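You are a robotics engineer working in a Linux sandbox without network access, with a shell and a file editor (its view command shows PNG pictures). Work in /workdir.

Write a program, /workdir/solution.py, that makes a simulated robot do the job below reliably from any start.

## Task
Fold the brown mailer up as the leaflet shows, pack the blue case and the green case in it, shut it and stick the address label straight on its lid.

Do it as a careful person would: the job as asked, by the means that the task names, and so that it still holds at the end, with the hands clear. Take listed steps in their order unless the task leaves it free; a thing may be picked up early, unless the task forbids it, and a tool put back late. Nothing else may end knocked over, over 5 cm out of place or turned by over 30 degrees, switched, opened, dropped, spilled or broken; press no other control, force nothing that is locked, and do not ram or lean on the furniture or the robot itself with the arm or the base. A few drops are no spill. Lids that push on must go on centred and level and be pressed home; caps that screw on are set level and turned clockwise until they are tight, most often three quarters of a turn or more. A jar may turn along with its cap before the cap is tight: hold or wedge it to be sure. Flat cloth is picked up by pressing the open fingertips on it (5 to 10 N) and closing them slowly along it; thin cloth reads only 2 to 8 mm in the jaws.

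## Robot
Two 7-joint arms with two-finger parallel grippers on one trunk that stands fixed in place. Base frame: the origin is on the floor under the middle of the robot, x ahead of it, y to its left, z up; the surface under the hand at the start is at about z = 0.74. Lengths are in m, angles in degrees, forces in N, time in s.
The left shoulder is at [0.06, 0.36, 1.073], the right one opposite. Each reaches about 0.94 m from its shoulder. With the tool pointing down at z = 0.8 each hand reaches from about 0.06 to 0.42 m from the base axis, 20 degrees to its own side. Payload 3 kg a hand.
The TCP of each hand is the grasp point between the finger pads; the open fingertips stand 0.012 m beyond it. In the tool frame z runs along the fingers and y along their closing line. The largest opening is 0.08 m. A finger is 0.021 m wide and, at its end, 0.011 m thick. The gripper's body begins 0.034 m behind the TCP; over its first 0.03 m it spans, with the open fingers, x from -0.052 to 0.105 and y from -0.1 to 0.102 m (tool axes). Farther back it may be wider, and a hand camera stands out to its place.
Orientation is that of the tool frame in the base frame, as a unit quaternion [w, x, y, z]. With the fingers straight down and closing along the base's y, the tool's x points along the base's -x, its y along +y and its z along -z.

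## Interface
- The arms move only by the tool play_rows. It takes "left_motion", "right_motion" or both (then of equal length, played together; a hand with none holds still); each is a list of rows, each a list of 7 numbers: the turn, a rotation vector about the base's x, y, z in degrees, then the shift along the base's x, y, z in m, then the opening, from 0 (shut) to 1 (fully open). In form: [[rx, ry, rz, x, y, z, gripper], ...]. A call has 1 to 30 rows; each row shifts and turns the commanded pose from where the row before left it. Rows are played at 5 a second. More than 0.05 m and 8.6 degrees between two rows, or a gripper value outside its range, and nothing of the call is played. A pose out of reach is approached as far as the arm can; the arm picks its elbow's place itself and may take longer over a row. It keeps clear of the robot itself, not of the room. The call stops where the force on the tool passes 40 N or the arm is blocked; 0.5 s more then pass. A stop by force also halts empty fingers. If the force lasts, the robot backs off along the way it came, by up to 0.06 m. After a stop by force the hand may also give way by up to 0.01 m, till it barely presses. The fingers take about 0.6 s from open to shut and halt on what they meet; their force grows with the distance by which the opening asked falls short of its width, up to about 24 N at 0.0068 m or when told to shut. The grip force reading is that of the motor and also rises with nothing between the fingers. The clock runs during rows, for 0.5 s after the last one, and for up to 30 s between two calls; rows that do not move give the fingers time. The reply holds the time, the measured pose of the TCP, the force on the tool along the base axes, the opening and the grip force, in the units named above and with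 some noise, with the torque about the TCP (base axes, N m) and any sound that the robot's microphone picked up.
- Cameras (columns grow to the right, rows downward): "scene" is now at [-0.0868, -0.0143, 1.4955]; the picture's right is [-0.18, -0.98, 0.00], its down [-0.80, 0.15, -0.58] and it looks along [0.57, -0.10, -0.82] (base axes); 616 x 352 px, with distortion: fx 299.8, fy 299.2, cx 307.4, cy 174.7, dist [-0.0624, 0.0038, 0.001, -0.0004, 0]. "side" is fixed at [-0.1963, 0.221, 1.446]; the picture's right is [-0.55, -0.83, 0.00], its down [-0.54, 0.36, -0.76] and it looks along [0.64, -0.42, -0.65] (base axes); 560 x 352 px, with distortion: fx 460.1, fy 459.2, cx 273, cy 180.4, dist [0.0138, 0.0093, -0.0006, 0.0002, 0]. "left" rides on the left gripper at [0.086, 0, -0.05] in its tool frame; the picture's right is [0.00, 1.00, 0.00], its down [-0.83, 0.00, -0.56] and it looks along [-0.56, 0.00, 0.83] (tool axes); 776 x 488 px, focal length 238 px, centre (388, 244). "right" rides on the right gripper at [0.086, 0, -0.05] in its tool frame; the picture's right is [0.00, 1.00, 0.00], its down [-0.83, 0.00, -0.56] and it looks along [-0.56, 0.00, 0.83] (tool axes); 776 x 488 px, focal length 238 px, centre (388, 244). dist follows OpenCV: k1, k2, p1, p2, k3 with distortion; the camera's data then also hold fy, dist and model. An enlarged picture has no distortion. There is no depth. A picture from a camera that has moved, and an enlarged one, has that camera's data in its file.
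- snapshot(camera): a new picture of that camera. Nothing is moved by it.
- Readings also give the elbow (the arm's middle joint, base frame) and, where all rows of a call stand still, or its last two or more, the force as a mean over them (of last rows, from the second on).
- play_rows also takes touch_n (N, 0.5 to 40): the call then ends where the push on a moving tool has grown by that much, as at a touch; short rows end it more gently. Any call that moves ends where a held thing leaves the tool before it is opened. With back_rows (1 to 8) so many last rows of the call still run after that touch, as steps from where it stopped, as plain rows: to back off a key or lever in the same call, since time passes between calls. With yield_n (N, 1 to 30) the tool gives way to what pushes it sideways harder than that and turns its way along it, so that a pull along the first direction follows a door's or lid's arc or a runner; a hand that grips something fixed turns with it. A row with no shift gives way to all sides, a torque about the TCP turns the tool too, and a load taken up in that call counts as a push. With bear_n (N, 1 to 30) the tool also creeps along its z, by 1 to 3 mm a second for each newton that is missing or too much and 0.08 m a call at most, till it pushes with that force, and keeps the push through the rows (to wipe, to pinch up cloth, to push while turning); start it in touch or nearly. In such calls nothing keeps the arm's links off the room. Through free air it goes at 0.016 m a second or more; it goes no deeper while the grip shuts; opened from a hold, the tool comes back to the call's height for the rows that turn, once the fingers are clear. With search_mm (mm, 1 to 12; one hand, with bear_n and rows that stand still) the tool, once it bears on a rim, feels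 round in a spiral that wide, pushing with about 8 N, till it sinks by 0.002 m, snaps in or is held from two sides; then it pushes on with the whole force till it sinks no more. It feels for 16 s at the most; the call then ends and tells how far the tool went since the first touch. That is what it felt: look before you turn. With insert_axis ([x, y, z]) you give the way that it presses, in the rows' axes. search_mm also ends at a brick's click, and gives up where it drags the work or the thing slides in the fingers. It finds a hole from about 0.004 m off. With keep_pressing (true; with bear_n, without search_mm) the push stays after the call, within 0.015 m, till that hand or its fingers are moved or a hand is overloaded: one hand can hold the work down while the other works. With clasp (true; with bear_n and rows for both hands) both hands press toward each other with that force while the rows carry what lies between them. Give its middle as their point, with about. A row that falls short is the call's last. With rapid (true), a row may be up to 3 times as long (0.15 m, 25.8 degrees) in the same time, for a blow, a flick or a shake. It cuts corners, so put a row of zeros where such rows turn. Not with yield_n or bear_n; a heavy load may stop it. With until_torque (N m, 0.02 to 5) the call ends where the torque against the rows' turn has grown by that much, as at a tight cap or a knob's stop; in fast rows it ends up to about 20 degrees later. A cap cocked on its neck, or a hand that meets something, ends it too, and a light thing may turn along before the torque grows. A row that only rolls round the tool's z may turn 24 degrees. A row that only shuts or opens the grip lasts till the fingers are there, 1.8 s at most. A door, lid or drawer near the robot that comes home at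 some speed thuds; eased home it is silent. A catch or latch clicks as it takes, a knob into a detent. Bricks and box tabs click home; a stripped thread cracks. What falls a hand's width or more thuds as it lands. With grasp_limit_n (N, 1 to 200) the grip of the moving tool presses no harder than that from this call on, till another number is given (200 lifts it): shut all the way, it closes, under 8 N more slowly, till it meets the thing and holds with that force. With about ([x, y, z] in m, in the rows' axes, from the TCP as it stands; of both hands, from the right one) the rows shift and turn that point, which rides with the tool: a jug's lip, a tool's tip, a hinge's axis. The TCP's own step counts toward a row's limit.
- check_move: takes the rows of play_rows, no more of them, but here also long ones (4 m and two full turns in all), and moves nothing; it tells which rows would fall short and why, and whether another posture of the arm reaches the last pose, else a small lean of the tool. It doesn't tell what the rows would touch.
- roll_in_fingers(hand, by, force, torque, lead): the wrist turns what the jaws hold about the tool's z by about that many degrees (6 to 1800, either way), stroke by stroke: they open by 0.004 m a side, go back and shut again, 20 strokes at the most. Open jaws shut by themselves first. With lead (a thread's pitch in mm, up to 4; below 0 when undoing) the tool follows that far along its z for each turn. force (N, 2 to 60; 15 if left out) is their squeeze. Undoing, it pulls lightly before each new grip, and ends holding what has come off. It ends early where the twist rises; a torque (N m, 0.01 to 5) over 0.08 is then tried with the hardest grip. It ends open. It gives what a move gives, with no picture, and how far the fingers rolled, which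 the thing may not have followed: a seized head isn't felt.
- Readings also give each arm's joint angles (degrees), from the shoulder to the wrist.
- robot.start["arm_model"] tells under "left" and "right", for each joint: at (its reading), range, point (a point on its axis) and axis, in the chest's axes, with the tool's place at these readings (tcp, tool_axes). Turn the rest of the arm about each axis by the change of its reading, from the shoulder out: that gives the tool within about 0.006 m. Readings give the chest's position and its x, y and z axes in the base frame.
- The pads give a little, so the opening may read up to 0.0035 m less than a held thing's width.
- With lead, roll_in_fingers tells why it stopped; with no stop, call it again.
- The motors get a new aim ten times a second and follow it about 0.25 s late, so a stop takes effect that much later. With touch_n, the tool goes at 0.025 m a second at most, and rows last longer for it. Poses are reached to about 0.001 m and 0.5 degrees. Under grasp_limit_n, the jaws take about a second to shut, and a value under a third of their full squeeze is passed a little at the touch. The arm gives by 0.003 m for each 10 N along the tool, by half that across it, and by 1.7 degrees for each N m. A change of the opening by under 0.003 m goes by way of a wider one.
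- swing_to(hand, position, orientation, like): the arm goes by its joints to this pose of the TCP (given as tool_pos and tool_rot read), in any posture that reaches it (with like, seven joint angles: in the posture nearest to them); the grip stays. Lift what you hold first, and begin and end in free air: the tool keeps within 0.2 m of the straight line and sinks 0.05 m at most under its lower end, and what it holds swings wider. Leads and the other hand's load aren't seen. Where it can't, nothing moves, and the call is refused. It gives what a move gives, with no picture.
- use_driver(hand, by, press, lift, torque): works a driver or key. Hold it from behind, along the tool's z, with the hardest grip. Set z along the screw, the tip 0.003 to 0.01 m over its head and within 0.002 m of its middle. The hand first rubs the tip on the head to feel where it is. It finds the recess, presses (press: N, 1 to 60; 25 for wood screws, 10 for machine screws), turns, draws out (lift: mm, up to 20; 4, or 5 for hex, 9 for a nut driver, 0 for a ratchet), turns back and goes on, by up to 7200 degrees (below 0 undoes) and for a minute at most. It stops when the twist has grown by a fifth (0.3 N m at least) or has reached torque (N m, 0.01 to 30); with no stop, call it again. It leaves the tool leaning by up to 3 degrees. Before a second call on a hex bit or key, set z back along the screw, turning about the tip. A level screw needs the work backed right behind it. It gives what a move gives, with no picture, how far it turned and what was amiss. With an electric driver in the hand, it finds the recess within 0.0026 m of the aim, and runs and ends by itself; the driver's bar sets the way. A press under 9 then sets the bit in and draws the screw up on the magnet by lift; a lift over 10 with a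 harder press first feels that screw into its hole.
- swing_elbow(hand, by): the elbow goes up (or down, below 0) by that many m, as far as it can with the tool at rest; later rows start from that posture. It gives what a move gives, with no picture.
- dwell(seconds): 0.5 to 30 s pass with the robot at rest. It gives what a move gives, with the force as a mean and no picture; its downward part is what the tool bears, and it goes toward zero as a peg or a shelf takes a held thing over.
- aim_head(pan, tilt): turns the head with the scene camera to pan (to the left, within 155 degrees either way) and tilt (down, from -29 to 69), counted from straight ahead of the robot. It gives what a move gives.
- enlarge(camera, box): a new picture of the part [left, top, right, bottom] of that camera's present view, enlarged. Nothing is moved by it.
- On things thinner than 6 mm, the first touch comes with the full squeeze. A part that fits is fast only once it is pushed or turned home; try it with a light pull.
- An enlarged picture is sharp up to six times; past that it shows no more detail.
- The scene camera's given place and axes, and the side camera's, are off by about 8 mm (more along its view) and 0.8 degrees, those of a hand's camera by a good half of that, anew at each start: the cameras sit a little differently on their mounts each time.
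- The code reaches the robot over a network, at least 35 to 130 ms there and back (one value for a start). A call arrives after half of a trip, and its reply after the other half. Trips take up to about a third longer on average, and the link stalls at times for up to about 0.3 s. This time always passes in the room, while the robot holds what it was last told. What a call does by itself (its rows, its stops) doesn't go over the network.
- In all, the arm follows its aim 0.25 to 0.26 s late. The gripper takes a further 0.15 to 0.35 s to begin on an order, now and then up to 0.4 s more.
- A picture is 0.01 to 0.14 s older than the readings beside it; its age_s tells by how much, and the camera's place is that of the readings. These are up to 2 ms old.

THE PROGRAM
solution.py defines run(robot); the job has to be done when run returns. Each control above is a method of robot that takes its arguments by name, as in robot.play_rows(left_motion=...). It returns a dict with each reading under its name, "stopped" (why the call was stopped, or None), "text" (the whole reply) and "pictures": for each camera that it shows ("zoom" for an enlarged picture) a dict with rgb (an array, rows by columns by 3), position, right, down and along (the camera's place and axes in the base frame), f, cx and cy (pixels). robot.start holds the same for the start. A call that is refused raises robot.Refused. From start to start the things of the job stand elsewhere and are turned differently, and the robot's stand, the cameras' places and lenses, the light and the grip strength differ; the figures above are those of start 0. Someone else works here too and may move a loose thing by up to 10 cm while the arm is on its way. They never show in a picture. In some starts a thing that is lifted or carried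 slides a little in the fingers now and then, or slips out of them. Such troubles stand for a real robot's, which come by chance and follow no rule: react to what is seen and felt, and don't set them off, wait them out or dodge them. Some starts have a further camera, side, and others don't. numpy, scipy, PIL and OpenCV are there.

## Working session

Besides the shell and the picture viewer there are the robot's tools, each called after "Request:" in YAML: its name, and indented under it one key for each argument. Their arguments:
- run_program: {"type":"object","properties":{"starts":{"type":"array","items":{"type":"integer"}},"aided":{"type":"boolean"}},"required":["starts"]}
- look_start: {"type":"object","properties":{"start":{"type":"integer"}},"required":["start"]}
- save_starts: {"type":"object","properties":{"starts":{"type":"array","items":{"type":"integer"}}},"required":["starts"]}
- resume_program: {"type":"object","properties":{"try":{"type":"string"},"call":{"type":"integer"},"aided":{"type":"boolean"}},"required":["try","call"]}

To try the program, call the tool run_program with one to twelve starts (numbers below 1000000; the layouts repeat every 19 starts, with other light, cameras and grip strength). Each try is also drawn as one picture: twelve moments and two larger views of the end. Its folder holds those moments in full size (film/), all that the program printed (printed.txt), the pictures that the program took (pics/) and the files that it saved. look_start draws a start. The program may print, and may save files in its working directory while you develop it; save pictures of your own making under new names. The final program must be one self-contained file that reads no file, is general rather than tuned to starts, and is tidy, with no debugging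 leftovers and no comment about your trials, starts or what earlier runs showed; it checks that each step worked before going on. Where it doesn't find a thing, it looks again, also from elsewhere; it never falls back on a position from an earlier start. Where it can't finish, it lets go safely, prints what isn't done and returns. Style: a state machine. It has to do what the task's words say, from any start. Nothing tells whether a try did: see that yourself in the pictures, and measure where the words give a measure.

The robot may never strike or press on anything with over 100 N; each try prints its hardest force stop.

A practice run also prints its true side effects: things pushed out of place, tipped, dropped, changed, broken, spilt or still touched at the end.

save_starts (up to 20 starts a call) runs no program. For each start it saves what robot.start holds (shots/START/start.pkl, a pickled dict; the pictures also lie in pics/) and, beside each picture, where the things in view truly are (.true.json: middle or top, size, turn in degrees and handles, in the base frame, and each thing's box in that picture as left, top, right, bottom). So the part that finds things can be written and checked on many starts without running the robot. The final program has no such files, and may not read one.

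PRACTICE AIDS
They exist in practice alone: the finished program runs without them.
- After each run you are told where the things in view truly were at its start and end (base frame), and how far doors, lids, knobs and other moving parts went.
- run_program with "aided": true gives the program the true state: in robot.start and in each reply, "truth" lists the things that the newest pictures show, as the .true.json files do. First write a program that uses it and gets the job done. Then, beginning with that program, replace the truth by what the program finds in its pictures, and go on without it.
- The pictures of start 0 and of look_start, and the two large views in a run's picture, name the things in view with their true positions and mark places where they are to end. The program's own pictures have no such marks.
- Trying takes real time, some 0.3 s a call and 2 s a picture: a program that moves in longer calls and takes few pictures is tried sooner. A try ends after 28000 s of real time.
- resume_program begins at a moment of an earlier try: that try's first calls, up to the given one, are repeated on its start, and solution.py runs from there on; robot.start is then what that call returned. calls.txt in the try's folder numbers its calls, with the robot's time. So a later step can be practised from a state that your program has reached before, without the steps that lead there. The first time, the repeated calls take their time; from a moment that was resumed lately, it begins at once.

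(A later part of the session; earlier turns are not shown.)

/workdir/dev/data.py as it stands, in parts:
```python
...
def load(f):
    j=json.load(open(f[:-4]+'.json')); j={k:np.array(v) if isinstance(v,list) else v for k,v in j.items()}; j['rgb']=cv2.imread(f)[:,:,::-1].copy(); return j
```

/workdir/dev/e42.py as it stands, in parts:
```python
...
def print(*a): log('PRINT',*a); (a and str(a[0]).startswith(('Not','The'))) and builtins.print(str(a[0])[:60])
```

```bash
cd /workdir/dev; cat job.py; cat dbg.py consts.py e42.py
```

```text
# ---------------------------------------------------------------- the job

class Bench:
    """Where there is room for each stage of the work, reckoned from the mat's front right corner (m).

    The leaflet stands behind the mat, a wall and the feeder to its right, and tall fixtures beside its front left corner.
    """

    def __init__(self, front, right, label):
        edge = self.edge = front - 0.02
        near = max(0.36, np.clip(0.5, edge + 0.06, edge + 0.08))
        easy = max(near, 0.47)
        feeder = label.point((0, 50, 0))[1] + 0.06 * (abs(cos(label.yaw)) + abs(sin(label.yaw)))

        def place(x, from_right, yaw=-90):
            return Site(vec(x, right + from_right, TABLE), yaw)

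        self.wall = right - 0.015
        self.turning = place(max(near, edge + 0.105), np.interp(near, [0.36, 0.43], [0.53, 0.48]))
        self.walls = place(near, max(feeder - right + 0.23, np.interp(near, [0.36, 0.43, 0.5, 0.55], [0.55, 0.48, 0.48, 0.43])),
                           np.interp(near, [0.5, 0.55], [-90, -98]))
        self.ends = {"right": place(easy, np.clip(feeder - right + 0.335, 0.48, 0.555)), "left": place(easy, 0.47)}
        self.slots = [place(easy + behind, 0.755, 90) for behind in (0.155, 0.235)]
        self.fixtures = np.array([place(front + behind, 0.875).origin for behind in np.linspace(0.07, 0.14, 4)])

    def room(self, pose):
        """The gap between an upright hand and the tall fixtures, in mm."""
        outline = [(0, y, 0) for y in np.linspace(-0.09, 0.09, 7)] + [(x, 0, 0) for x in (-0.03, 0.03, 0.06, 0.09)]
        return np.linalg.norm((pose.p + outline @ pose.R.T)[:, None, :2] - self.fixtures[:, :2], axis=2).min() / MM - 33


class State(Enum):
    SURVEY = "finding the things"
    CLEAR = "clearing the cases off the work place"
    ARRANGE = "turning the blank toward the robot"
    FRONT_FLAP = "raising the front wall"
    TUCK_FLAP = "raising the tuck flap"
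    BACK_WALL = "standing the back wall up"
    FRONT_WALL = "standing the front wall up"
    RIGHT_EARS = "folding the right ears in"
    RIGHT_FLAP = "raising the right side"
    RIGHT_WALL = "rolling the right side in"
    LEFT_EARS = "folding the left ears in"
    LEFT_FLAP = "raising the left side"
    LEFT_WALL = "rolling the left side in"
    PACK = "packing the cases"
    LEFT_WING = "folding the lid's left wing"
    RIGHT_WING = "folding the lid's right wing"
    SQUARE = "setting the front wall upright"
    TUCK = "creasing the tuck"
    SHUT = "shutting the lid"
    LABEL = "sticking the label on"
    PRESS = "pressing the label down"
    DONE = "done"


class Job:
    """Each state does one step and checks it. It returns the state to go to, or None for the next one."""

    ATTEMPTS = 6

    def __init__(self, robot):
        self.robot, self.hands = robot, Hands(robot)
        self.eyes = Eyes(robot, self.hands)
        left, right = self.left, self.right = [Worker(self.hands, self.eyes, hand) for hand in HANDS]
        self.bench = None
        self.packed = []
        self.attempt = 0
        self.steps = {
            State.SURVEY: self.survey, State.CLEAR: self.clear, State.ARRANGE: self.arrange,
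            State.FRONT_FLAP: self.raise_front, State.TUCK_FLAP: self.raise_tuck,
            State.BACK_WALL: self.stand_back_wall, State.FRONT_WALL: self.stand_front_wall,
            State.RIGHT_EARS: partial(self.fold_ears, right), State.RIGHT_FLAP: partial(self.raise_side, right),
            State.RIGHT_WALL: partial(self.roll_side, right),
            State.LEFT_EARS: partial(self.fold_ears, left), State.LEFT_FLAP: partial(self.raise_side, left),
            State.LEFT_WALL: partial(self.roll_side, left),
            State.PACK: self.pack, State.LEFT_WING: partial(self.fold_wing, left), State.RIGHT_WING: partial(self.fold_wing, right),
            State.SQUARE: self.square, State.TUCK: self.crease_tuck, State.SHUT: self.shut, State.LABEL: self.stick_label, State.PRESS: self.press_label}

    def run(self, state=State.SURVEY):
        order, entered = list(State), []
        while state is not State.DONE and entered.count(state) < self.ATTEMPTS:
            entered.append(state)
            self.attempt = entered.count(state)
            try:
                state = self.steps[state]() or order[order.index(state) + 1]
            except (Trouble, self.robot.Refused) as trouble:
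                print(f"Trouble {state.value}: {trouble}")
                self.recover()
        self.withdraw()
        left_over = [step.value for step in order[order.index(state):-1]]
        print("Not done: " + "; ".join(left_over) if left_over else "The mailer is folded, packed, shut and labelled.")

    def recover(self):
        for worker in (self.left, self.right):
            if not worker.holding:
                worker.draw_off()

    def withdraw(self):
        for worker in (self.left, self.right):
            try:
                worker.rest()
            except (Trouble, self.robot.Refused):
                worker.draw_off()

    def expect(self, name, least):
        self.eyes.check_mailer()
        if self.eyes.angles[name] < least:
            raise Trouble(f"the {name} stands at only {self.eyes.angles[name]:.0f} degrees")

    def steady(self, worker, left="flap"):
        """Has the other hand hold the mailer for this one: the left hand by that part, the right hand by its wall."""
        holder, part = (self.left, left) if worker is self.right else (self.right, "wall")
        worker.let_go()
        if holder.holding == "base":
            worker.rest()
        holder.hold(part)

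    # ---- making room

    def survey(self):
        self.left.rest()
        self.right.rest()
        self.bench = Bench(*self.eyes.survey())
        self.hands.arms["right"].wall = self.bench.wall

    def take_case(self, colour, offsets, goal):
        """Takes the case in a grip that leaves the hand room and lets it go on to the goal. Returns the grip's offset."""
        case, arm = self.eyes.find_case(colour), self.hands.arms["left"]

        def way(heading, offset):
            pose, later = (site.grip((offset, 0, z), DOWN, OUTWARD, 0) for site, z in ((Site(case.origin, heading), 6), (goal, 60)))
            return [self.left.overhead(pose), pose, later, self.left.overhead(later)]

        def find():
            seen = self.eyes.find_case(colour)
            return Site(seen.origin, heading + wrap(seen.yaw - heading, 180))

        grips = [(heading, offset) for heading in (case.yaw, case.yaw + 180) for offset in offsets]
        for heading, offset in sorted(grips, key=lambda grip: abs(grip[1]) / 20 - min(self.bench.room(way(*grip)[1]), 20) - 2 * sin(grip[0])):
            if arm.postures(way(heading, offset)):
                self.left.take_case(find, offset, way(heading, offset)[2])
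                return offset
        raise Trouble(f"the {colour} case is out of reach")

    def clear(self):
        def distance(colour, slot):
            return np.linalg.norm(self.eyes.cases[colour].origin - slot.origin)

        def waiting():
            return [colour for colour in CASES if min(distance(colour, slot) for slot in self.bench.slots) > 12 * MM]

        def room(move):
            colour, slot = move
            other = self.eyes.cases[CASES[colour == CASES[0]]]
            return min(np.linalg.norm(other.point((x, 0, 0)) - slot.point((y, 0, 0))) for x in (-23, 23) for y in (-23, 0, 23))

        for _ in CASES:
            if waiting():
                colour, slot = max(((colour, slot) for colour in waiting() for slot in self.bench.slots), key=room)
                self.left.park_case(slot, self.take_case(colour, (0, -36, 36), slot))
                self.eyes.find_case(colour)
        if waiting():
            raise Trouble("a case is not where it was put")

    def arrange(self):
        self.left.rest()
        self.eyes.check_mailer()
        for _ in range(10):
            by = wrap(self.bench.walls.yaw - self.eyes.site.yaw)
            shift = (self.bench.turning if abs(by) > 35 else self.bench.walls).point(MIDDLE) - self.eyes.site.point(MIDDLE)
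            if np.linalg.norm(shift) < 12 * MM and abs(by) < 4:
                return
            if np.linalg.norm(shift) > 60 * MM:
                self.left.rest()
                drag(self.hands, self.eyes, {self.right: -unit(shift) * 30 * MM}, shift / DRAGGED, 0)
            else:
                by = np.clip(by / DRAGGED, -80, 80)
                apart = turn(UP, -by / 2) @ vec(0, 0.105, 0)
                drag(self.hands, self.eyes, {self.right: -apart, self.left: apart}, shift / DRAGGED, by)
        raise Trouble("the blank does not come to its place")

    def make_room(self, worker):
        """Draws the mailer by its left flap to where this hand has room at its end."""
        goal = self.bench.ends[worker.hand]
        for _ in range(3):
            shift = goal.origin - self.eyes.site.origin
            if abs(shift[0]) < 20 * MM and -20 * MM < shift[1] * worker.side < 8 * MM and abs(wrap(goal.yaw - self.eyes.site.yaw)) < 7:
                return
            self.left.let_go()
            self.right.rest()
            self.left.draw(goal)

    # ---- folding

    def lifter(self):
        """The hand that has room to raise the front wall and the tuck; the other one pins the base down."""
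        lifter, holder = (self.left, self.right) if self.bench.walls.origin[0] < 0.4 else (self.right, self.left)
        if not holder.holding:
            lifter.rest()
        holder.hold("base")
        return lifter

    def by_attempt(self, *choices):
        return choices[(self.attempt - 1) % len(choices)]

    def raise_front(self):
        """Where the flap's edge lies on the table, the pad barely reaches down to it and has to press harder."""
        overhangs = self.eyes.site.point(FRONT_WALL.at(WALL, 0))[0] < self.bench.edge
        self.lifter().raise_flap(FRONT_WALL, *self.by_attempt((7 if overhangs else 10, True), (13, True), (5, True), (12, False), (8, True), (16, True)))
        self.expect("front wall", 22)

    def raise_tuck(self):
        self.lifter().raise_flap(TUCK_EDGE, *self.by_attempt((5, True), (6.5, True), (7, False)))
        self.expect("tuck flap", 16)

    def stand_back_wall(self):
        self.steady(self.right)
        if self.eyes.angles["back wall"] < 50:
            if self.eyes.angles["tuck flap"] < 16:
                return State.TUCK_FLAP
            self.right.draw_back_wall()
            self.expect("back wall", 50)
        self.right.crease_wall(1)
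        self.expect("back wall", 72)

    def stand_front_wall(self):
        self.make_room(self.right)
        self.steady(self.right)
        self.right.crease_wall(-1)
        self.expect("front wall", 72)

    def fold_ears(self, worker):
        self.make_room(worker)
        for end, name in ((-1, "front ear"), (1, "back ear")):
            if self.eyes.angles[f"{worker.hand} {name}"] < 70:
                self.steady(worker)
                worker.fold_ear(end)
                self.expect(f"{worker.hand} {name}", 70)

    def raise_side(self, worker):
        self.steady(worker)
        worker.raise_flap(SIDE_FLAP, 4, pad=True)
        self.eyes.check_mailer()
        if sum(self.eyes.angles[f"{worker.hand} {part}"] for part in ("outer wall", "wall top", "inner wall")) < 18:
            raise Trouble("the side flap did not stay up")

    def roll_side(self, worker):
        """The first side catches both walls by their ears, so these have to be nearly upright then."""
        self.steady(worker)
        if worker is self.right and self.attempt == 1 and self.eyes.angles["back wall"] < 79:
            worker.nudge_back_wall()
        if not worker.roll_side():
            self.eyes.check_mailer()
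            raise Trouble("the tab did not click home")

    # ---- packing, shutting, labelling

    def pack(self):
        for colour in CASES:
            if colour not in self.packed:
                self.steady(self.left)
                self.take_case(colour, (30,), self.left.site)
                self.left.pack_case(*((12, 3) if self.packed else (22, 0)))
                self.eyes.check_packed(colour)
                self.packed.append(colour)

    def fold_wing(self, worker):
        self.steady(worker, "wall's front")
        worker.fold_wing()
        self.expect(f"{worker.hand} lid wing", 88)

    def square(self):
        """Only an upright front wall holds the tuck."""
        if self.eyes.angles["front wall"] < 82:
            self.steady(self.right, "corner")
            self.right.square_front_wall()
            self.expect("front wall", 80 if self.attempt < 3 else 0)

    def crease_tuck(self):
        self.steady(self.right, "corner")
        self.right.crease_tuck()
        self.expect("tuck flap", 35)

    def shut(self):
        self.steady(self.right, "corner")
        back = self.right.tip_lid()
        self.left.let_go()
        self.right.tuck_in(back)
        self.expect("lid", 80)

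    def stick_label(self):
        self.left.rest()
        self.right.lay_label(self.right.take_label(self.eyes.find_label))

    def press_label(self):
        self.right.press_label(self.eyes.find_stuck_label())


def run(robot):
    Job(robot).run()


import sys,pickle,builtins
np.set_printoptions(precision=1,suppress=True,linewidth=220)
class D: log=None; state=''; looks=[]; n=0; pics=[]; told={}
def log(*a):
    D.log=D.log or open('log.txt','w'); builtins.print(*a,file=D.log,flush=True)
def short(n): return {'lid':'lid','tuck flap':'tuck'}.get(n,''.join(w[0] for w in n.split()))
def angs(A): return ' '.join('%s=%.0f'%(short(k),v) for k,v in A.items() if abs(v)>2)
PARTS=['front wall','back wall','lid','tuck flap']+[h+' '+p for h in HANDS for p in('front ear','back ear','outer wall','wall top','inner wall','lid wing')]
class Spy:
    def __init__(s,r): s.r=r; s.start=r.start; s.Refused=r.Refused; s.last=r.start
    def __getattr__(s,n):
        def f(**k):
            D.n+=1; fr=sys._getframe(1); names=[]
            while fr and fr.f_code.co_name!='run':
                if fr.f_code.co_name not in('move','move_both','play','swing_to','<lambda>','<listcomp>'): names.append('%s:%d'%(fr.f_code.co_name,fr.f_lineno))
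                fr=fr.f_back
            try: r=getattr(s.r,n)(**k)
            except s.r.Refused as e: log(D.n,n,names[:2],'REFUSED',str(e)[:300]); raise
            if n in('snapshot','enlarge'): return r
            s.last=r; S=getattr(getattr(D,'E',None),'site',None) or Site(vec(0,0,.74),0); t='%d t%.0f %s'%(D.n,r['clock'],'<'.join(names[:2]))
            for h in HANDS:
                if h+'_motion' in k or k.get('hand')==h or r['stopped']:
                    t+=' %s p%s F%s w%.1f'%(h[0].upper(),S.local(np.array(r[h+'_tool_pos'])).round().astype(int),S.components(np.array(r[h+'_force'])).round().astype(int),r[h+'_gripper_width']*1000)
                    if n=='swing_to' or r['stopped'] or r[h+'_joint angles'][3]>163: t+=' q%s'%np.round(r[h+'_joint angles']).astype(int)
            extra=[l[:260] for l in r['text'].split('\n') if l and not l.startswith(('clock','left_','right_','chest','head','truth'))]
            extra=[l for l in extra if r['stopped'] or any(w in l for w in('heard','reach','short','meet','itself'))]
            log(t,*extra); return r
        return f
class TruthEyes:
    def __init__(s,robot,hands):
        s.robot,s.hands=robot,hands; s.site=None; s.A={p:0. for p in PARTS}; s.fresh=set(); s.cases={}; s.where={}; s.scene=robot.start['pictures'].get('scene'); D.E=s
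        s.angles=type('A',(),{'__getitem__':lambda _,k:s.angle(k)})()
    def shot(s,cam,P=None,size=.25):
        if P is None: r=s.robot.snapshot(camera=cam)
        else:
            s.scene=c=s.scene or s.robot.snapshot(camera='scene')['pictures']['scene']
            d=P-c['position']; z=d@c['along']; u=c['f']*(d@c['right'])/z+c['cx']; v=c['f']*(d@c['down'])/z+c['cy']; Hh,W=c['rgb'].shape[:2]; w=c['f']*size/z; h=w*Hh/W
            r=s.robot.enlarge(camera=cam,box=[int(max(0,u-w)),int(max(0,v-h)),int(min(W,u+w)),int(min(Hh,v+h))])
        D.pics.append((D.n,next(iter(r['pictures'])))); return r.get('truth') or []
    def record(s,kind,T):
        D.looks.append(dict(kind=kind,state=D.state,by=sys._getframe(3).f_code.co_name,pics=D.pics,truth=T,reply={k:v for k,v in s.hands.reply.items() if k not in('pictures','truth','text')},site=s.site and (s.site.origin,s.site.yaw),angles=dict(s.A),fresh=set(s.fresh))); D.pics=[]
    def take(s,T):
        N={t['name'][13:]:t for t in T if t['name'].startswith('brown mailer')}
        for k,t in N.items():
            if 'now' in t: s.A[k]=t['now']; s.fresh.add(k); s.where[k]=vec(*t['centre'])
        return N
    def angle(s,k):
        if k not in s.fresh and k in s.where:
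            keep=D.pics; P=s.where[k]
            if k in('front wall','back wall'): a=s.A[k]; e=1 if k[0]=='b' else -1; P=s.site.point((0,e*(45.6+30*cos(a)),30*sin(a)))
            s.take(s.shot('scene',P,.03))
            for h in HANDS:
                T=s.hands.measured(h); d=T.R.T@(P-T.p)-[.086,0,-.05]; z=d@[-.56,0,.83]; u=388+238*d[1]/z; v=244+238*(d@[-.83,0,-.56])/z; w=238*.03/z
                if k not in s.fresh and z>0 and 10<u<766 and 10<v<478: s.take(s.robot.enlarge(camera=h,box=[int(max(0,u-w)),int(max(0,v-w)),int(min(776,u+w)),int(min(488,v+w))]).get('truth') or [])
            D.pics=keep[:0]
            if k not in s.fresh: log('STALE',k)
        return s.A[k]
    def check_mailer(s):
        s.fresh=set(); T=s.shot('left')+s.shot('right')+(s.shot('scene',s.site.point((0,30,50)),.32) if s.site else s.shot('scene')); N=s.take(T)
        if '' not in N: T+=s.shot('scene',s.site.point((0,0,0)),.04); N=s.take(T)
        if '' in N:
            t=N['']; c=vec(*t['centre']); yaw=t['yaw']; ys=[yaw]
            for k,a in(('left inner wall',180),('right inner wall',0),('tuck flap',90)):
                if k in N and abs(s.A[k.replace('inner','outer').replace('tuck flap','back wall')])<3:
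                    d=vec(*N[k]['pivot'])-c; ys+=[yaw+wrap(np.degrees(np.arctan2(d[1],d[0]))-a-yaw)]*2
            s.site=Site(vec(c[0],c[1],TABLE),np.mean(ys)); s.tilt=t['tilt']
        else: log('NO BASE')
        s.record('mailer',T); log('   look %.0f %.0f yaw %.1f tilt %.0f'%(*s.site.origin[:2]*1000,s.site.yaw,s.tilt),angs(s.A),'stale:',' '.join(short(k) for k in PARTS if k not in s.fresh))
    def slopes(s): return s.angle('back wall'),s.angle('back wall')+s.angle('lid')
    def things(s,T,name): return [Site(vec(*t['centre'][:2],TABLE),t['yaw']) for t in {tuple(t['centre']):t for t in T if t['name']==name}.values()]
    def survey(s):
        s.check_mailer(); T=D.looks[-1]['truth']+s.robot.start['truth']; c=s.things(T,'case')
        if len(c)<2 or not s.things(T,'address label'): T+=s.shot('scene')+s.shot('scene',vec(s.site.origin[0],.15,TABLE),.3); c=s.things(T,'case')
        s.cases=dict(zip(CASES,c)); s.label=(s.things(T,'address label') or s.things(s.shot('scene',vec(s.site.origin[0]+.05,-.43,.8),.25),'address label') or [Site(vec(*LAYOUTS[D.layout][2:],TABLE),-90)])[0]
        k=min(LAYOUTS,key=lambda k:np.linalg.norm(s.label.origin[:2]-k[2:])); return k[0],k[1],s.label
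    def find_case(s,colour):
        T=s.shot('left')+s.shot('scene',vec(.6,.1,TABLE),.4); c=s.things(T,'case'); other=s.cases[CASES[colour==CASES[0]]]
        c=[x for x in c if np.linalg.norm(x.origin-other.origin)>.02]; s.record('case',T)
        if c: s.cases[colour]=c[0]
        log('   case',colour,s.cases[colour].origin*1000,s.cases[colour].yaw,len(c)); return s.cases[colour]
    def check_packed(s,colour):
        s.check_mailer(); T=[t for t in D.looks[-1]['truth'] if t['name']=='case']
        print('  cases',{(*s.site.local(vec(*t['centre'])).round().tolist(),round(wrap(t['yaw']-s.site.yaw,180)),t['tilt']) for t in T}); s.cases[colour]=min(s.things(T,'case'),key=lambda x:np.linalg.norm(x.origin-s.site.origin))
    def find_label(s):
        T=s.shot('right')+s.shot('scene',s.label.point((0,0,75)),.15); s.label=(s.things(T,'address label') or [s.label])[0]; s.record('label',T); return s.label
    def find_stuck_label(s):
        s.check_mailer(); T=D.looks[-1]['truth']; t=[t for t in T if t['name']=='address label']
        if not t: raise Trouble('no label')
        print('  label',s.site.local(vec(*t[0]['centre'])),wrap(t[0]['yaw']-s.site.yaw),t[0]['tilt']); return s.things(t,'address label')[0]
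def run(robot):
    if 'arm_model' not in robot.start: robot.start['arm_model']=MODEL
    global Eyes
    if TRUTH: Eyes=TruthEyes
    job=Job(Spy(robot)); D.E=job.eyes; D.model=robot.start['arm_model']
    def told(state,f):
        def g():
            D.state=state.name; log('=====',state.name,'call',D.n)
            try: return f()
            finally:
                A=getattr(job.eyes,'A',None) or job.eyes.angles; S=job.eyes.site
                print('%s t%.0f #%d'%(state.name,job.hands.reply['clock'],D.n),'@%.0f %.0f %.0f'%(*S.origin[:2]*1000,S.yaw) if S else '',angs({k:v for k,v in A.items() if abs(v-D.told.get(k,0))>3}))
                D.told.update({k:v for k,v in A.items() if abs(v-D.told.get(k,0))>3})
                pickle.dump(dict(looks=D.looks,model=D.model),open('looks.pkl','wb'))
        return g
    job.steps={k:told(k,f) for k,f in job.steps.items()}
    first=tweak(job)
    if first is not False: job.run(*[first] if first else [])
def tweak(job): pass
def begin(job,layout,**holding):
    D.layout=layout; job.bench=Bench(*job.eyes.survey()); job.hands.arms['right'].wall=job.bench.wall
    for h,part in holding.items(): getattr(job,h).holding=part
def peek(w,tag,keys,cam=None,P=None):
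    E=w.eyes; T=E.shot(cam or w.hand,P,.05); D.pics=[]; N=E.take(T); S=w.site; H=w.hands; b=N.get('')
    log('  PEEK %s #%d'%(tag,D.n),S.local(H.measured(w.hand).p),'F',S.components(H.force(w.hand)),'w%.1f'%w.width,' '.join('%s=%s'%(short(k),N[k]['now']) for k in N if short(k) in keys.split()),'box %s %d t%d'%(S.local(vec(*b['centre']))[:2].round().astype(int),wrap(b['yaw']-S.yaw),b['tilt']) if b else '')
TRUTH=True
LAYOUTS=[(0.272, -0.554, 0.456, -0.49), (0.432, -0.514, 0.675, -0.398), (0.356, -0.51, 0.571, -0.422), (0.348, -0.518, 0.498, -0.437), (0.22, -0.518, 0.513, -0.339), (0.308, -0.566, 0.416, -0.479), (0.516, -0.514, 0.797, -0.39), (0.376, -0.57, 0.434, -0.477), (0.412, -0.586, 0.65, -0.473), (0.264, -0.606, 0.549, -0.439), (0.42, -0.514, 0.64, -0.358), (0.452, -0.51, 0.561, -0.444), (0.412, -0.498, 0.625, -0.434), (0.48, -0.566, 0.661, -0.47), (0.264, -0.574, 0.551, -0.466), (0.336, -0.602, 0.603, -0.527), (0.428, -0.522, 0.496, -0.402), (0.44, -0.522, 0.515, -0.418), (0.404, -0.534, 0.629, -0.439)]
MODEL={'left': {'at': [20.43, -3.72, 5.09, 125.94, 0.39, 57.77, 25.32], 'range': [[-164.0, 164.0], [-99.0, 99.0], [-164.0, 164.0], [6.0, 174.0], [-164.0, 164.0], [-33.0, 179.0], [-209.0, 119.0]], 'point': [[0.06, 0.36, 0.0], [0.06, 0.36, 0.0], [0.0408, 0.3672, 0.3153], [0.1151, 0.3317, 0.3207], [0.4483, 0.1735, 0.1856], [0.4483, 0.1735, 0.1856], [0.5278, 0.1359, 0.0786]], 'axis': [[0.0, 0.0, -1.0], [0.3491, 0.9371, 0.0], [0.0608, -0.0227, -0.9979], [0.4307, 0.9025, 0.0058], [-0.7647, 0.3615, 0.5334], [0.4274, 0.9041, 0.0], [0.0, 0.0, 1.0]], 'slides': [False, False, False, False, False, False, False], 'tcp': [0.5278, 0.1359, -0.0214], 'tool_axes': [[-1.0, -0.0003, 0.0], [-0.0003, 1.0, 0.0], [0.0, 0.0, -1.0]]}, 'right': {'at': [3.0, -0.87, 0.99, 130.07, 0.02, 50.8, 3.96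], 'range': [[-164.0, 164.0], [-99.0, 99.0], [-164.0, 164.0], [6.0, 174.0], [-164.0, 164.0], [-33.0, 179.0], [-209.0, 119.0]], 'point': [[0.06, -0.36, 0.0], [0.06, -0.36, 0.0], [0.0552, -0.3603, 0.316], [0.1375, -0.3545, 0.3172], [0.4864, -0.3302, 0.1385], [0.4864, -0.3302, 0.1385], [0.5742, -0.3241, 0.0315]], 'axis': [[0.0, 0.0, 1.0], [-0.0524, 0.9986, 0.0], [-0.0152, -0.0008, 0.9999], [-0.0696, 0.9976, -0.0003], [0.7731, 0.0538, -0.632], [-0.0694, 0.9976, 0.0], [0.0001, 0.0, -1.0]], 'slides': [False, False, False, False, False, False, False], 'tcp': [0.5742, -0.3241, -0.0685], 'tool_axes': [[-1.0, -0.0003, -0.0001], [-0.0003, 1.0, 0.0], [0.0001, 0.0, -1.0]]}}
def wpeek(w,tag):
    E=w.eyes; E.fresh=set(); h=w.hand
    if tag in('shut','freed','home'): return
    K=['front wall','back wall']+(['lid'] if D.state=='SHUT' else [])
    for k in K: E.angle(k)
    log('  PEEK',tag,w.site.local(w.hands.measured(h).p),'F',w.site.components(w.hands.force(h)),angs({k:E.A[k] for k in E.fresh}))
Worker.peek=wpeek
_exp=Job.expect
def exp(s,name,least):
    try: _exp(s,name,least)
    finally:
        if D.state.startswith(('RIGHT_E','FRONT_W','LEFT_E','SQ','SHUT')): log('  walls',s.eyes.angle('front wall'),s.eyes.angle('back wall'))
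Job.expect=exp
def print(*a): log('PRINT',*a); (a and str(a[0]).startswith(('Not','The'))) and builtins.print(str(a[0])[:60])
```

```bash
cd /workdir/dev; cat data.py pv.py; ls p; ls ../data | tr '\n' ' '; cat p/o1.py; cat p/o3.py; python - <<'E'
import pickle
L=pickle.load(open('../data/065_start9/looks.pkl','rb'))
for i,l in enumerate(L['looks']): print(i,l['kind'],l['state'],l['by'],l['pics'])
E
```

```text
import glob,os,json,pickle,cv2,numpy as np
def files(d):
    """call number -> picture file"""
    calls=[int(l.split()[0]) for l in open(d+'/calls.txt') if l.split()[-1] in('snapshot','enlarge')]
    fs=sorted((int(os.path.basename(f).split('_')[0]),f) for f in glob.glob(d+'/pics/*.png')); fs=[f for n,f in fs if n]
    assert len(fs)==len(calls),(d,len(fs),len(calls)); return dict(zip(calls,fs))
def load(f):
    j=json.load(open(f[:-4]+'.json')); j={k:np.array(v) if isinstance(v,list) else v for k,v in j.items()}; j['rgb']=cv2.imread(f)[:,:,::-1].copy(); return j
"""pv.py run start first last [cams] [cols] [scale]: montage of the pictures of these calls"""
import sys,glob,os,cv2,numpy as np
r,k,a,b=sys.argv[1:5]; cams=(sys.argv[5] if len(sys.argv)>5 else 'left,right,zoom').split(','); cols=int(sys.argv[6]) if len(sys.argv)>6 else 3; sc=float(sys.argv[7]) if len(sys.argv)>7 else .75
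from data import files
F=files(f'/workdir/data/{r}_start{k}'); fs=sorted(F.items()); N={f:n for n,f in fs}
fs=[f for n,f in fs if int(a)<=n<=int(b) and any(c in os.path.basename(f) for c in cams)]
w,h=int(616*sc),int(387*sc); W=np.zeros((h*((len(fs)+cols-1)//cols),w*cols,3),np.uint8)
for j,f in enumerate(fs):
    i=cv2.imread(f); k=min(w/i.shape[1],h/i.shape[0]); i=cv2.resize(i,None,fx=k,fy=k,interpolation=cv2.INTER_AREA if k<1 else cv2.INTER_CUBIC)[:h,:w]
    i=np.clip(255*(i/max(60,np.percentile(i,99)))**0.8,0,255).astype(np.uint8); cv2.putText(i,'%d %s'%(N[f],f.split('_')[-1][:-4]),(3,14),0,0.5,(0,255,255),1)
    W[(j//cols)*h:(j//cols)*h+i.shape[0],(j%cols)*w:(j%cols)*w+i.shape[1]]=i
cv2.imwrite('/tmp/m.png',W); print(len(fs),W.shape)
f1.py
f2.py
f3.py
k1.py
k2.py
k3.py
mats.pkl
o1.py
o2.py
o3.py
064_start11 064_start13 064_start16 064_start2 064_start4 064_start6 064_start8 064_start9 065_start0 065_start11 065_start14 065_start16 065_start2 065_start4 065_start5 065_start6 065_start8 065_start9 import cv2,numpy as np,pickle,json,glob
def proj(c,P):
    d=P-np.array(c['position']); z=d@c['along']; x=d@c['right']/z; y=d@c['down']/z
    if 'dist' in c and c['dist'] is not None:
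        k1,k2,p1,p2,k3=c['dist']; r=x*x+y*y; g=1+k1*r+k2*r*r+k3*r**3; x,y=x*g+2*p1*x*y+p2*(r+2*x*x),y*g+p1*(r+2*y*y)+2*p2*x*y
    u=c['f']*x+c['cx']; v=c.get('fy',c['f'])*y+c['cy']; u[z<.01]=-9; return u.astype('f4'),v.astype('f4')
X,Y=np.meshgrid(np.arange(1.05,.1,-.004),np.arange(.45,-.7,-.004),indexing='ij'); P=np.dstack([X,Y,X*0+.74])
rows=[]
import sys
for s in eval(sys.argv[1]):
    st=pickle.load(open(f'/workdir/shots/{s}/start.pkl','rb')); ims=[]
    for k in('scene','right','left'):
        c=st['pictures'][k]; im=cv2.remap(c['rgb'],*proj(c,P),cv2.INTER_LINEAR); f=cv2.GaussianBlur(im,(0,0),.7).astype('f4')+4
        ch=np.log(f[...,0]/f[...,2]); ch=cv2.applyColorMap(np.clip(128+ch*400,0,255).astype('u1'),cv2.COLORMAP_JET)
        im=np.clip(im[...,::-1]*(220/np.percentile(im,97)),0,255).astype('u1'); cv2.putText(im,str(s),(3,14),0,.5,(0,255,255),1); ims+=[im,ch]
    rows.append(np.hstack(ims))
cv2.imwrite('/tmp/m.png',np.vstack(rows)); print(st['pictures']['scene'].keys())
import cv2,numpy as np,pickle,json,glob,sys
exec(open('o1.py').read().split('X,Y=')[0])
xs=np.arange(.08,1.1,.004); ys=np.arange(-.75,.52,.004)
X,Y=np.meshgrid(xs,ys,indexing='ij'); P=np.dstack([X,Y,X*0+.74]); out={}
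for s in range(19):
    st=pickle.load(open(f'/workdir/shots/{s}/start.pkl','rb')); c=st['pictures']['scene']
    f=cv2.GaussianBlur(cv2.remap(c['rgb'],*proj(c,P),cv2.INTER_LINEAR).astype('f4'),(0,0),.8)+4; w=np.log(f[...,0]/f[...,2])
    d,l=102,200
    def step(k): return np.exp(-((cv2.filter2D(w,-1,k)-.22)/.14)**2)
    k=np.array([[1,0,0,0,-1]],'f4'); E=[step(k.T),step(-k.T),step(k),step(-k)]
    a=[cv2.boxFilter(e,-1,k,anchor=(0,0),normalize=False) for e,k in zip(E,((l,1),(l,1),(1,d),(1,d)))]
    n,m=w.shape[0]-d,w.shape[1]-l
    S=(a[0][:n,:m]+a[1][d:,:m])/l+(a[2][:n,:m]+a[3][:n,l:])/d; i,j=np.unravel_index(S.argmax(),S.shape)
    out[s]=(xs[i],ys[j]); S2=S.copy(); S2[:,max(0,j-8):j+8]=0; print(s,'%.3f %.3f q %.2f second %.2f'%(xs[i],ys[j],S[i,j],S2.max()))
pickle.dump(out,open('mats.pkl','wb'))
0 mailer SURVEY survey [(5, 'left'), (6, 'right'), (7, 'scene')]
1 case CLEAR clear [(8, 'left'), (9, 'zoom')]
2 case CLEAR take_case [(10, 'left'), (11, 'zoom')]
3 case CLEAR take_case [(14, 'left'), (15, 'zoom')]
4 case CLEAR take_case [(17, 'left'), (18, 'zoom')]
5 case CLEAR take_case [(20, 'left'), (21, 'zoom')]
6 case CLEAR g [(30, 'left'), (31, 'zoom')]
7 case CLEAR clear [(32, 'left'), (33, 'zoom')]
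8 case CLEAR take_case [(34, 'left'), (35, 'zoom')]
9 case CLEAR take_case [(38, 'left'), (39, 'zoom')]
10 case CLEAR take_case [(41, 'left'), (42, 'zoom')]
11 case CLEAR take_case [(44, 'left'), (45, 'zoom')]
12 case CLEAR g [(54, 'left'), (55, 'zoom')]
13 mailer ARRANGE g [(58, 'left'), (59, 'right'), (60, 'zoom')]
14 mailer ARRANGE arrange [(64, 'left'), (65, 'right'), (66, 'zoom')]
15 mailer ARRANGE arrange [(74, 'left'), (75, 'right'), (76, 'zoom')]
16 mailer ARRANGE g [(89, 'left'), (90, 'right'), (91, 'zoom')]
17 mailer ARRANGE arrange [(96, 'left'), (97, 'right'), (98, 'zoom')]
18 mailer ARRANGE arrange [(105, 'left'), (106, 'right'), (107, 'zoom')]
19 mailer ARRANGE arrange [(110, 'left'), (111, 'right'), (112, 'zoom')]
20 mailer ARRANGE arrange [(120, 'left'), (121, 'right'), (122, 'zoom')]
21 mailer ARRANGE arrange [(125, 'left'), (126, 'right'), (127, 'zoom')]
22 mailer ARRANGE arrange [(134, 'left'), (135, 'right'), (136, 'zoom')]
23 mailer FRONT_FLAP hold [(141, 'left'), (142, 'right'), (143, 'zoom')]
24 mailer FRONT_FLAP hold [(146, 'left'), (147, 'right'), (148, 'zoom')]
25 mailer FRONT_FLAP raise_flap [(157, 'left'), (158, 'right'), (159, 'zoom')]
26 mailer FRONT_FLAP exp [(171, 'left'), (172, 'right'), (173, 'zoom')]
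27 mailer TUCK_FLAP raise_flap [(178, 'left'), (179, 'right'), (180, 'zoom')]
28 mailer TUCK_FLAP exp [(192, 'left'), (193, 'right'), (194, 'zoom')]
29 mailer TUCK_FLAP raise_flap [(201, 'left'), (202, 'right'), (203, 'zoom')]
30 mailer TUCK_FLAP exp [(216, 'left'), (217, 'right'), (218, 'zoom')]
31 mailer BACK_WALL hold [(222, 'left'), (223, 'right'), (224, 'zoom')]
32 mailer BACK_WALL hold [(227, 'left'), (228, 'right'), (229, 'zoom')]
33 mailer BACK_WALL pinch_tuck [(241, 'left'), (242, 'right'), (243, 'zoom')]
34 mailer BACK_WALL exp [(254, 'left'), (255, 'right'), (256, 'zoom')]
35 mailer BACK_WALL crease_wall [(260, 'left'), (261, 'right'), (262, 'zoom')]
36 mailer BACK_WALL exp [(268, 'left'), (269, 'right'), (270, 'zoom')]
37 mailer FRONT_WALL draw [(277, 'left'), (278, 'right'), (279, 'zoom')]
38 mailer FRONT_WALL draw [(287, 'left'), (288, 'right'), (289, 'zoom')]
39 mailer FRONT_WALL draw [(293, 'left'), (294, 'right'), (295, 'zoom')]
40 mailer FRONT_WALL draw [(302, 'left'), (303, 'right'), (304, 'zoom')]
41 mailer FRONT_WALL hold [(307, 'left'), (308, 'right'), (309, 'zoom')]
42 mailer FRONT_WALL hold [(312, 'left'), (313, 'right'), (314, 'zoom')]
43 mailer FRONT_WALL crease_wall [(323, 'left'), (324, 'right'), (325, 'zoom')]
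44 mailer FRONT_WALL exp [(331, 'left'), (332, 'right'), (333, 'zoom')]
45 mailer RIGHT_EARS fold_ear [(338, 'left'), (339, 'right'), (340, 'zoom')]
46 mailer RIGHT_EARS exp [(346, 'left'), (347, 'right'), (348, 'zoom')]
47 mailer RIGHT_EARS fold_ear [(357, 'left'), (358, 'right'), (359, 'zoom')]
48 mailer RIGHT_EARS exp [(365, 'left'), (366, 'right'), (367, 'zoom')]
49 mailer RIGHT_FLAP raise_flap [(377, 'left'), (378, 'right'), (379, 'zoom')]
50 mailer RIGHT_FLAP g [(391, 'left'), (392, 'right'), (393, 'zoom')]
51 mailer RIGHT_WALL nudge_back_wall [(400, 'left'), (401, 'right'), (402, 'zoom')]
52 mailer RIGHT_WALL roll_side [(411, 'left'), (412, 'right'), (413, 'zoom')]
53 mailer LEFT_EARS draw [(441, 'left'), (442, 'right'), (443, 'zoom')]
54 mailer LEFT_EARS draw [(451, 'left'), (452, 'right'), (453, 'zoom')]
55 mailer LEFT_EARS draw [(457, 'left'), (458, 'right'), (459, 'zoom')]
56 mailer LEFT_EARS draw [(466, 'left'), (467, 'right'), (468, 'zoom')]
57 mailer LEFT_EARS hold [(471, 'left'), (472, 'right'), (473, 'zoom')]
58 mailer LEFT_EARS hold [(476, 'left'), (477, 'right'), (478, 'zoom')]
59 mailer LEFT_EARS fold_ear [(488, 'left'), (489, 'right'), (490, 'zoom')]
60 mailer LEFT_EARS exp [(496, 'left'), (497, 'right'), (498, 'zoom')]
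61 mailer LEFT_EARS fold_ear [(507, 'left'), (508, 'right'), (509, 'zoom')]
62 mailer LEFT_EARS exp [(515, 'left'), (516, 'right'), (517, 'zoom')]
63 mailer LEFT_FLAP raise_flap [(527, 'left'), (528, 'right'), (529, 'zoom')]
64 mailer LEFT_FLAP g [(541, 'left'), (542, 'right'), (543, 'zoom')]
65 mailer LEFT_WALL roll_side [(547, 'left'), (548, 'right'), (549, 'zoom')]
66 case PACK pack [(573, 'left'), (574, 'zoom')]
67 case PACK take_case [(575, 'left'), (576, 'zoom')]
68 case PACK take_case [(579, 'left'), (580, 'zoom')]
69 case PACK take_case [(582, 'left'), (583, 'zoom')]
70 case PACK take_case [(585, 'left'), (586, 'zoom')]
71 mailer PACK pack_case [(592, 'left'), (593, 'right'), (594, 'zoom')]
72 mailer PACK pack [(600, 'left'), (601, 'right'), (602, 'zoom')]
73 case PACK pack [(603, 'left'), (604, 'zoom')]
74 case PACK take_case [(605, 'left'), (606, 'zoom')]
75 case PACK take_case [(609, 'left'), (610, 'zoom')]
76 case PACK take_case [(612, 'left'), (613, 'zoom')]
77 case PACK take_case [(615, 'left'), (616, 'zoom')]
78 mailer PACK pack_case [(622, 'left'), (623, 'right'), (624, 'zoom')]
79 mailer PACK pack [(630, 'left'), (631, 'right'), (632, 'zoom')]
80 mailer LEFT_WING fold_wing [(636, 'left'), (637, 'right'), (638, 'zoom')]
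81 mailer LEFT_WING exp [(645, 'left'), (646, 'right'), (647, 'zoom')]
82 mailer RIGHT_WING hold [(651, 'left'), (652, 'right'), (653, 'zoom')]
83 mailer RIGHT_WING hold [(656, 'left'), (657, 'right'), (658, 'zoom')]
84 mailer RIGHT_WING fold_wing [(676, 'left'), (677, 'right'), (678, 'zoom')]
85 mailer RIGHT_WING exp [(685, 'left'), (686, 'right'), (687, 'zoom')]
86 mailer TUCK hold [(691, 'left'), (692, 'right'), (693, 'zoom')]
87 mailer TUCK hold [(696, 'left'), (697, 'right'), (698, 'zoom')]
88 mailer TUCK crease_tuck [(708, 'left'), (709, 'right'), (710, 'zoom')]
89 mailer TUCK exp [(717, 'left'), (718, 'right'), (719, 'zoom')]
90 mailer SHUT tip_lid [(723, 'left'), (724, 'right'), (725, 'zoom')]
91 mailer SHUT exp [(747, 'left'), (748, 'right'), (749, 'zoom')]
92 label LABEL stick_label [(758, 'right'), (759, 'zoom')]
93 label LABEL stick_label [(762, 'right'), (763, 'zoom')]
94 label LABEL stick_label [(765, 'right'), (766, 'zoom')]
95 mailer LABEL lay_label [(793, 'left'), (794, 'right'), (795, 'zoom')]
96 mailer LABEL lay_label [(797, 'left'), (798, 'right'), (799, 'zoom')]
97 mailer PRESS press_label [(809, 'left'), (810, 'right'), (811, 'zoom')]
```

```bash
cd /workdir/dev; python pv.py 065 9 141 262 left,right,zoom 6 .55; cp /tmp/m.png /tmp/m1.png; python pv.py 065 9 323 549 left,right,zoom 6 .55; cp /tmp/m.png /tmp/m2.png; python - <<'E'
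import pickle
L=pickle.load(open('../data/065_start9/looks.pkl','rb'))
l=L['looks'][46]
seen=set()
for t in l['truth']:
    if t['name'] not in seen: print(t); seen.add(t['name'])
E
cat ../data/065_start9/pics/*right.json | head -c 700
```

```text
42 (1484, 2028, 3)
105 (3816, 2028, 3)
{'name': 'brown mailer', 'centre': [0.465, -0.057, 0.742], 'size': [0.166, 0.091, 0.003], 'yaw': -93.0, 'tilt': 0, 'foot_top_z': [0.74, 0.743]}
{'name': 'case', 'centre': [0.625, 0.149, 0.748], 'size': [0.098, 0.052, 0.016], 'yaw': -90.0, 'tilt': 0, 'foot_top_z': [0.74, 0.756]}
{'name': 'brown mailer inside', 'top': [0.469, -0.057, 0.743], 'size': [0.122, 0.064], 'yaw': -93.0}
{'name': 'address label', 'centre': [0.549, -0.439, 0.815], 'size': [0.05, 0.066, 0.0], 'yaw': -118.0, 'tilt': 0, 'foot_top_z': [0.815, 0.816]}
{'name': 'brown mailer left wall top', 'centre': [0.472, 0.088, 0.741], 'moves': 'turns', 'axis': [1.0, -0.05, 0.0], 'pivot': [0.472, 0.084, 0.741], 'now': -1.3, 'shut_open': [90.0, 0.0]}
{'name': 'brown mailer left inner wall', 'centre': [0.474, 0.119, 0.742], 'handles': [[0.475, 0.14, 0.742]], 'moves': 'turns', 'axis': [1.0, -0.05, 0.0], 'pivot': [0.473, 0.091, 0.741], 'now': 1.9, 'shut_open': [90.0, 0.0]}
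{'name': 'brown mailer left outer wall', 'centre': [0.471, 0.055, 0.742], 'moves': 'turns', 'axis': [1.0, -0.05, 0.0], 'pivot': [0.469, 0.026, 0.742], 'now': -0.0, 'shut_open': [90.0, 0.0]}
{'name': 'brown mailer left front ear', 'centre': [0.417, 0.045, 0.768], 'handles': [[0.414, 0.058, 0.764]], 'moves': 'turns', 'axis': [0.1, -0.01, -0.99], 'pivot': [0.42, 0.025, 0.771], 'now': -14.8, 'shut_open': [90.0, 0.0]}
{'name': 'brown mailer left back ear', 'centre': [0.527, 0.039, 0.767], 'handles': [[0.53, 0.052, 0.763]], 'moves': 'turns', 'axis': [0.25, -0.01, 0.97], 'pivot': [0.522, 0.02, 0.77], 'now': -14.1, 'shut_open': [90.0, 0.0]}
{'name': 'brown mailer right inner wall', 'centre': [0.456, -0.233, 0.743], 'handles': [[0.454, -0.254, 0.744]], 'moves': 'turns', 'axis': [-1.0, 0.05, 0.0], 'pivot': [0.457, -0.205, 0.742], 'now': 1.2, 'shut_open': [90.0, 0.0]}
{'name': 'brown mailer right wall top', 'centre': [0.457, -0.202, 0.742], 'moves': 'turns', 'axis': [-1.0, 0.05, 0.0], 'pivot': [0.457, -0.198, 0.742], 'now': 1.2, 'shut_open': [90.0, 0.0]}
{'name': 'brown mailer right front ear', 'centre': [0.432, -0.135, 0.771], 'handles': [[0.446, -0.135, 0.769]], 'moves': 'turns', 'axis': [-0.1, 0.01, 0.99], 'pivot': [0.412, -0.134, 0.771], 'now': 91.3, 'shut_open': [90.0, 0.0]}
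{'name': 'brown mailer right outer wall', 'centre': [0.459, -0.169, 0.742], 'moves': 'turns', 'axis': [-1.0, 0.05, 0.0], 'pivot': [0.46, -0.14, 0.742], 'now': 0.0, 'shut_open': [90.0, 0.0]}
{'name': 'brown mailer left lid wing', 'centre': [0.536, 0.032, 0.841], 'handles': [[0.539, 0.052, 0.849]], 'moves': 'turns', 'axis': [0.17, -0.01, 0.99], 'pivot': [0.535, 0.011, 0.839], 'now': 0.5, 'shut_open': [90.0, 0.0]}
{'name': 'brown mailer right back ear', 'centre': [0.516, -0.159, 0.767], 'handles': [[0.518, -0.172, 0.762]], 'moves': 'turns', 'axis': [-0.25, 0.01, -0.97], 'pivot': [0.513, -0.14, 0.77], 'now': -14.4, 'shut_open': [90.0, 0.0]}
{"position": [0.3327, -0.4594, 1.0552], "right": [-0.0005, 1.0, -0.0014], "down": [0.8275, 0.0012, 0.5613], "along": [0.5613, -0.0008, -0.8275], "f": 237.6, "cx": 388.0, "cy": 244.0, "age_s": 0.022}{"position": [0.3707, -0.4009, 1.0724], "right": [-0.7101, 0.7041, 0.0002], "down": [0.5804, 0.5851, 0.5664], "along": [0.3986, 0.4023, -0.8241], "f": 237.6, "cx": 388.0, "cy": 244.0, "age_s": 0.021}{"position": [0.3706, -0.4011, 1.0723], "right": [-0.7093, 0.7049, 0.0005], "down": [0.5812, 0.5844, 0.5664], "along": [0.3989, 0.402, -0.8241], "f": 237.6, "cx": 388.0, "cy": 244.0, "age_s": 0.039}{"position": [0.4488, -0.3757, 0.8958], "right": [-1.0, 0.0009, 0.0026], "down": [0.0022, 0.8276, 0.5613]
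```

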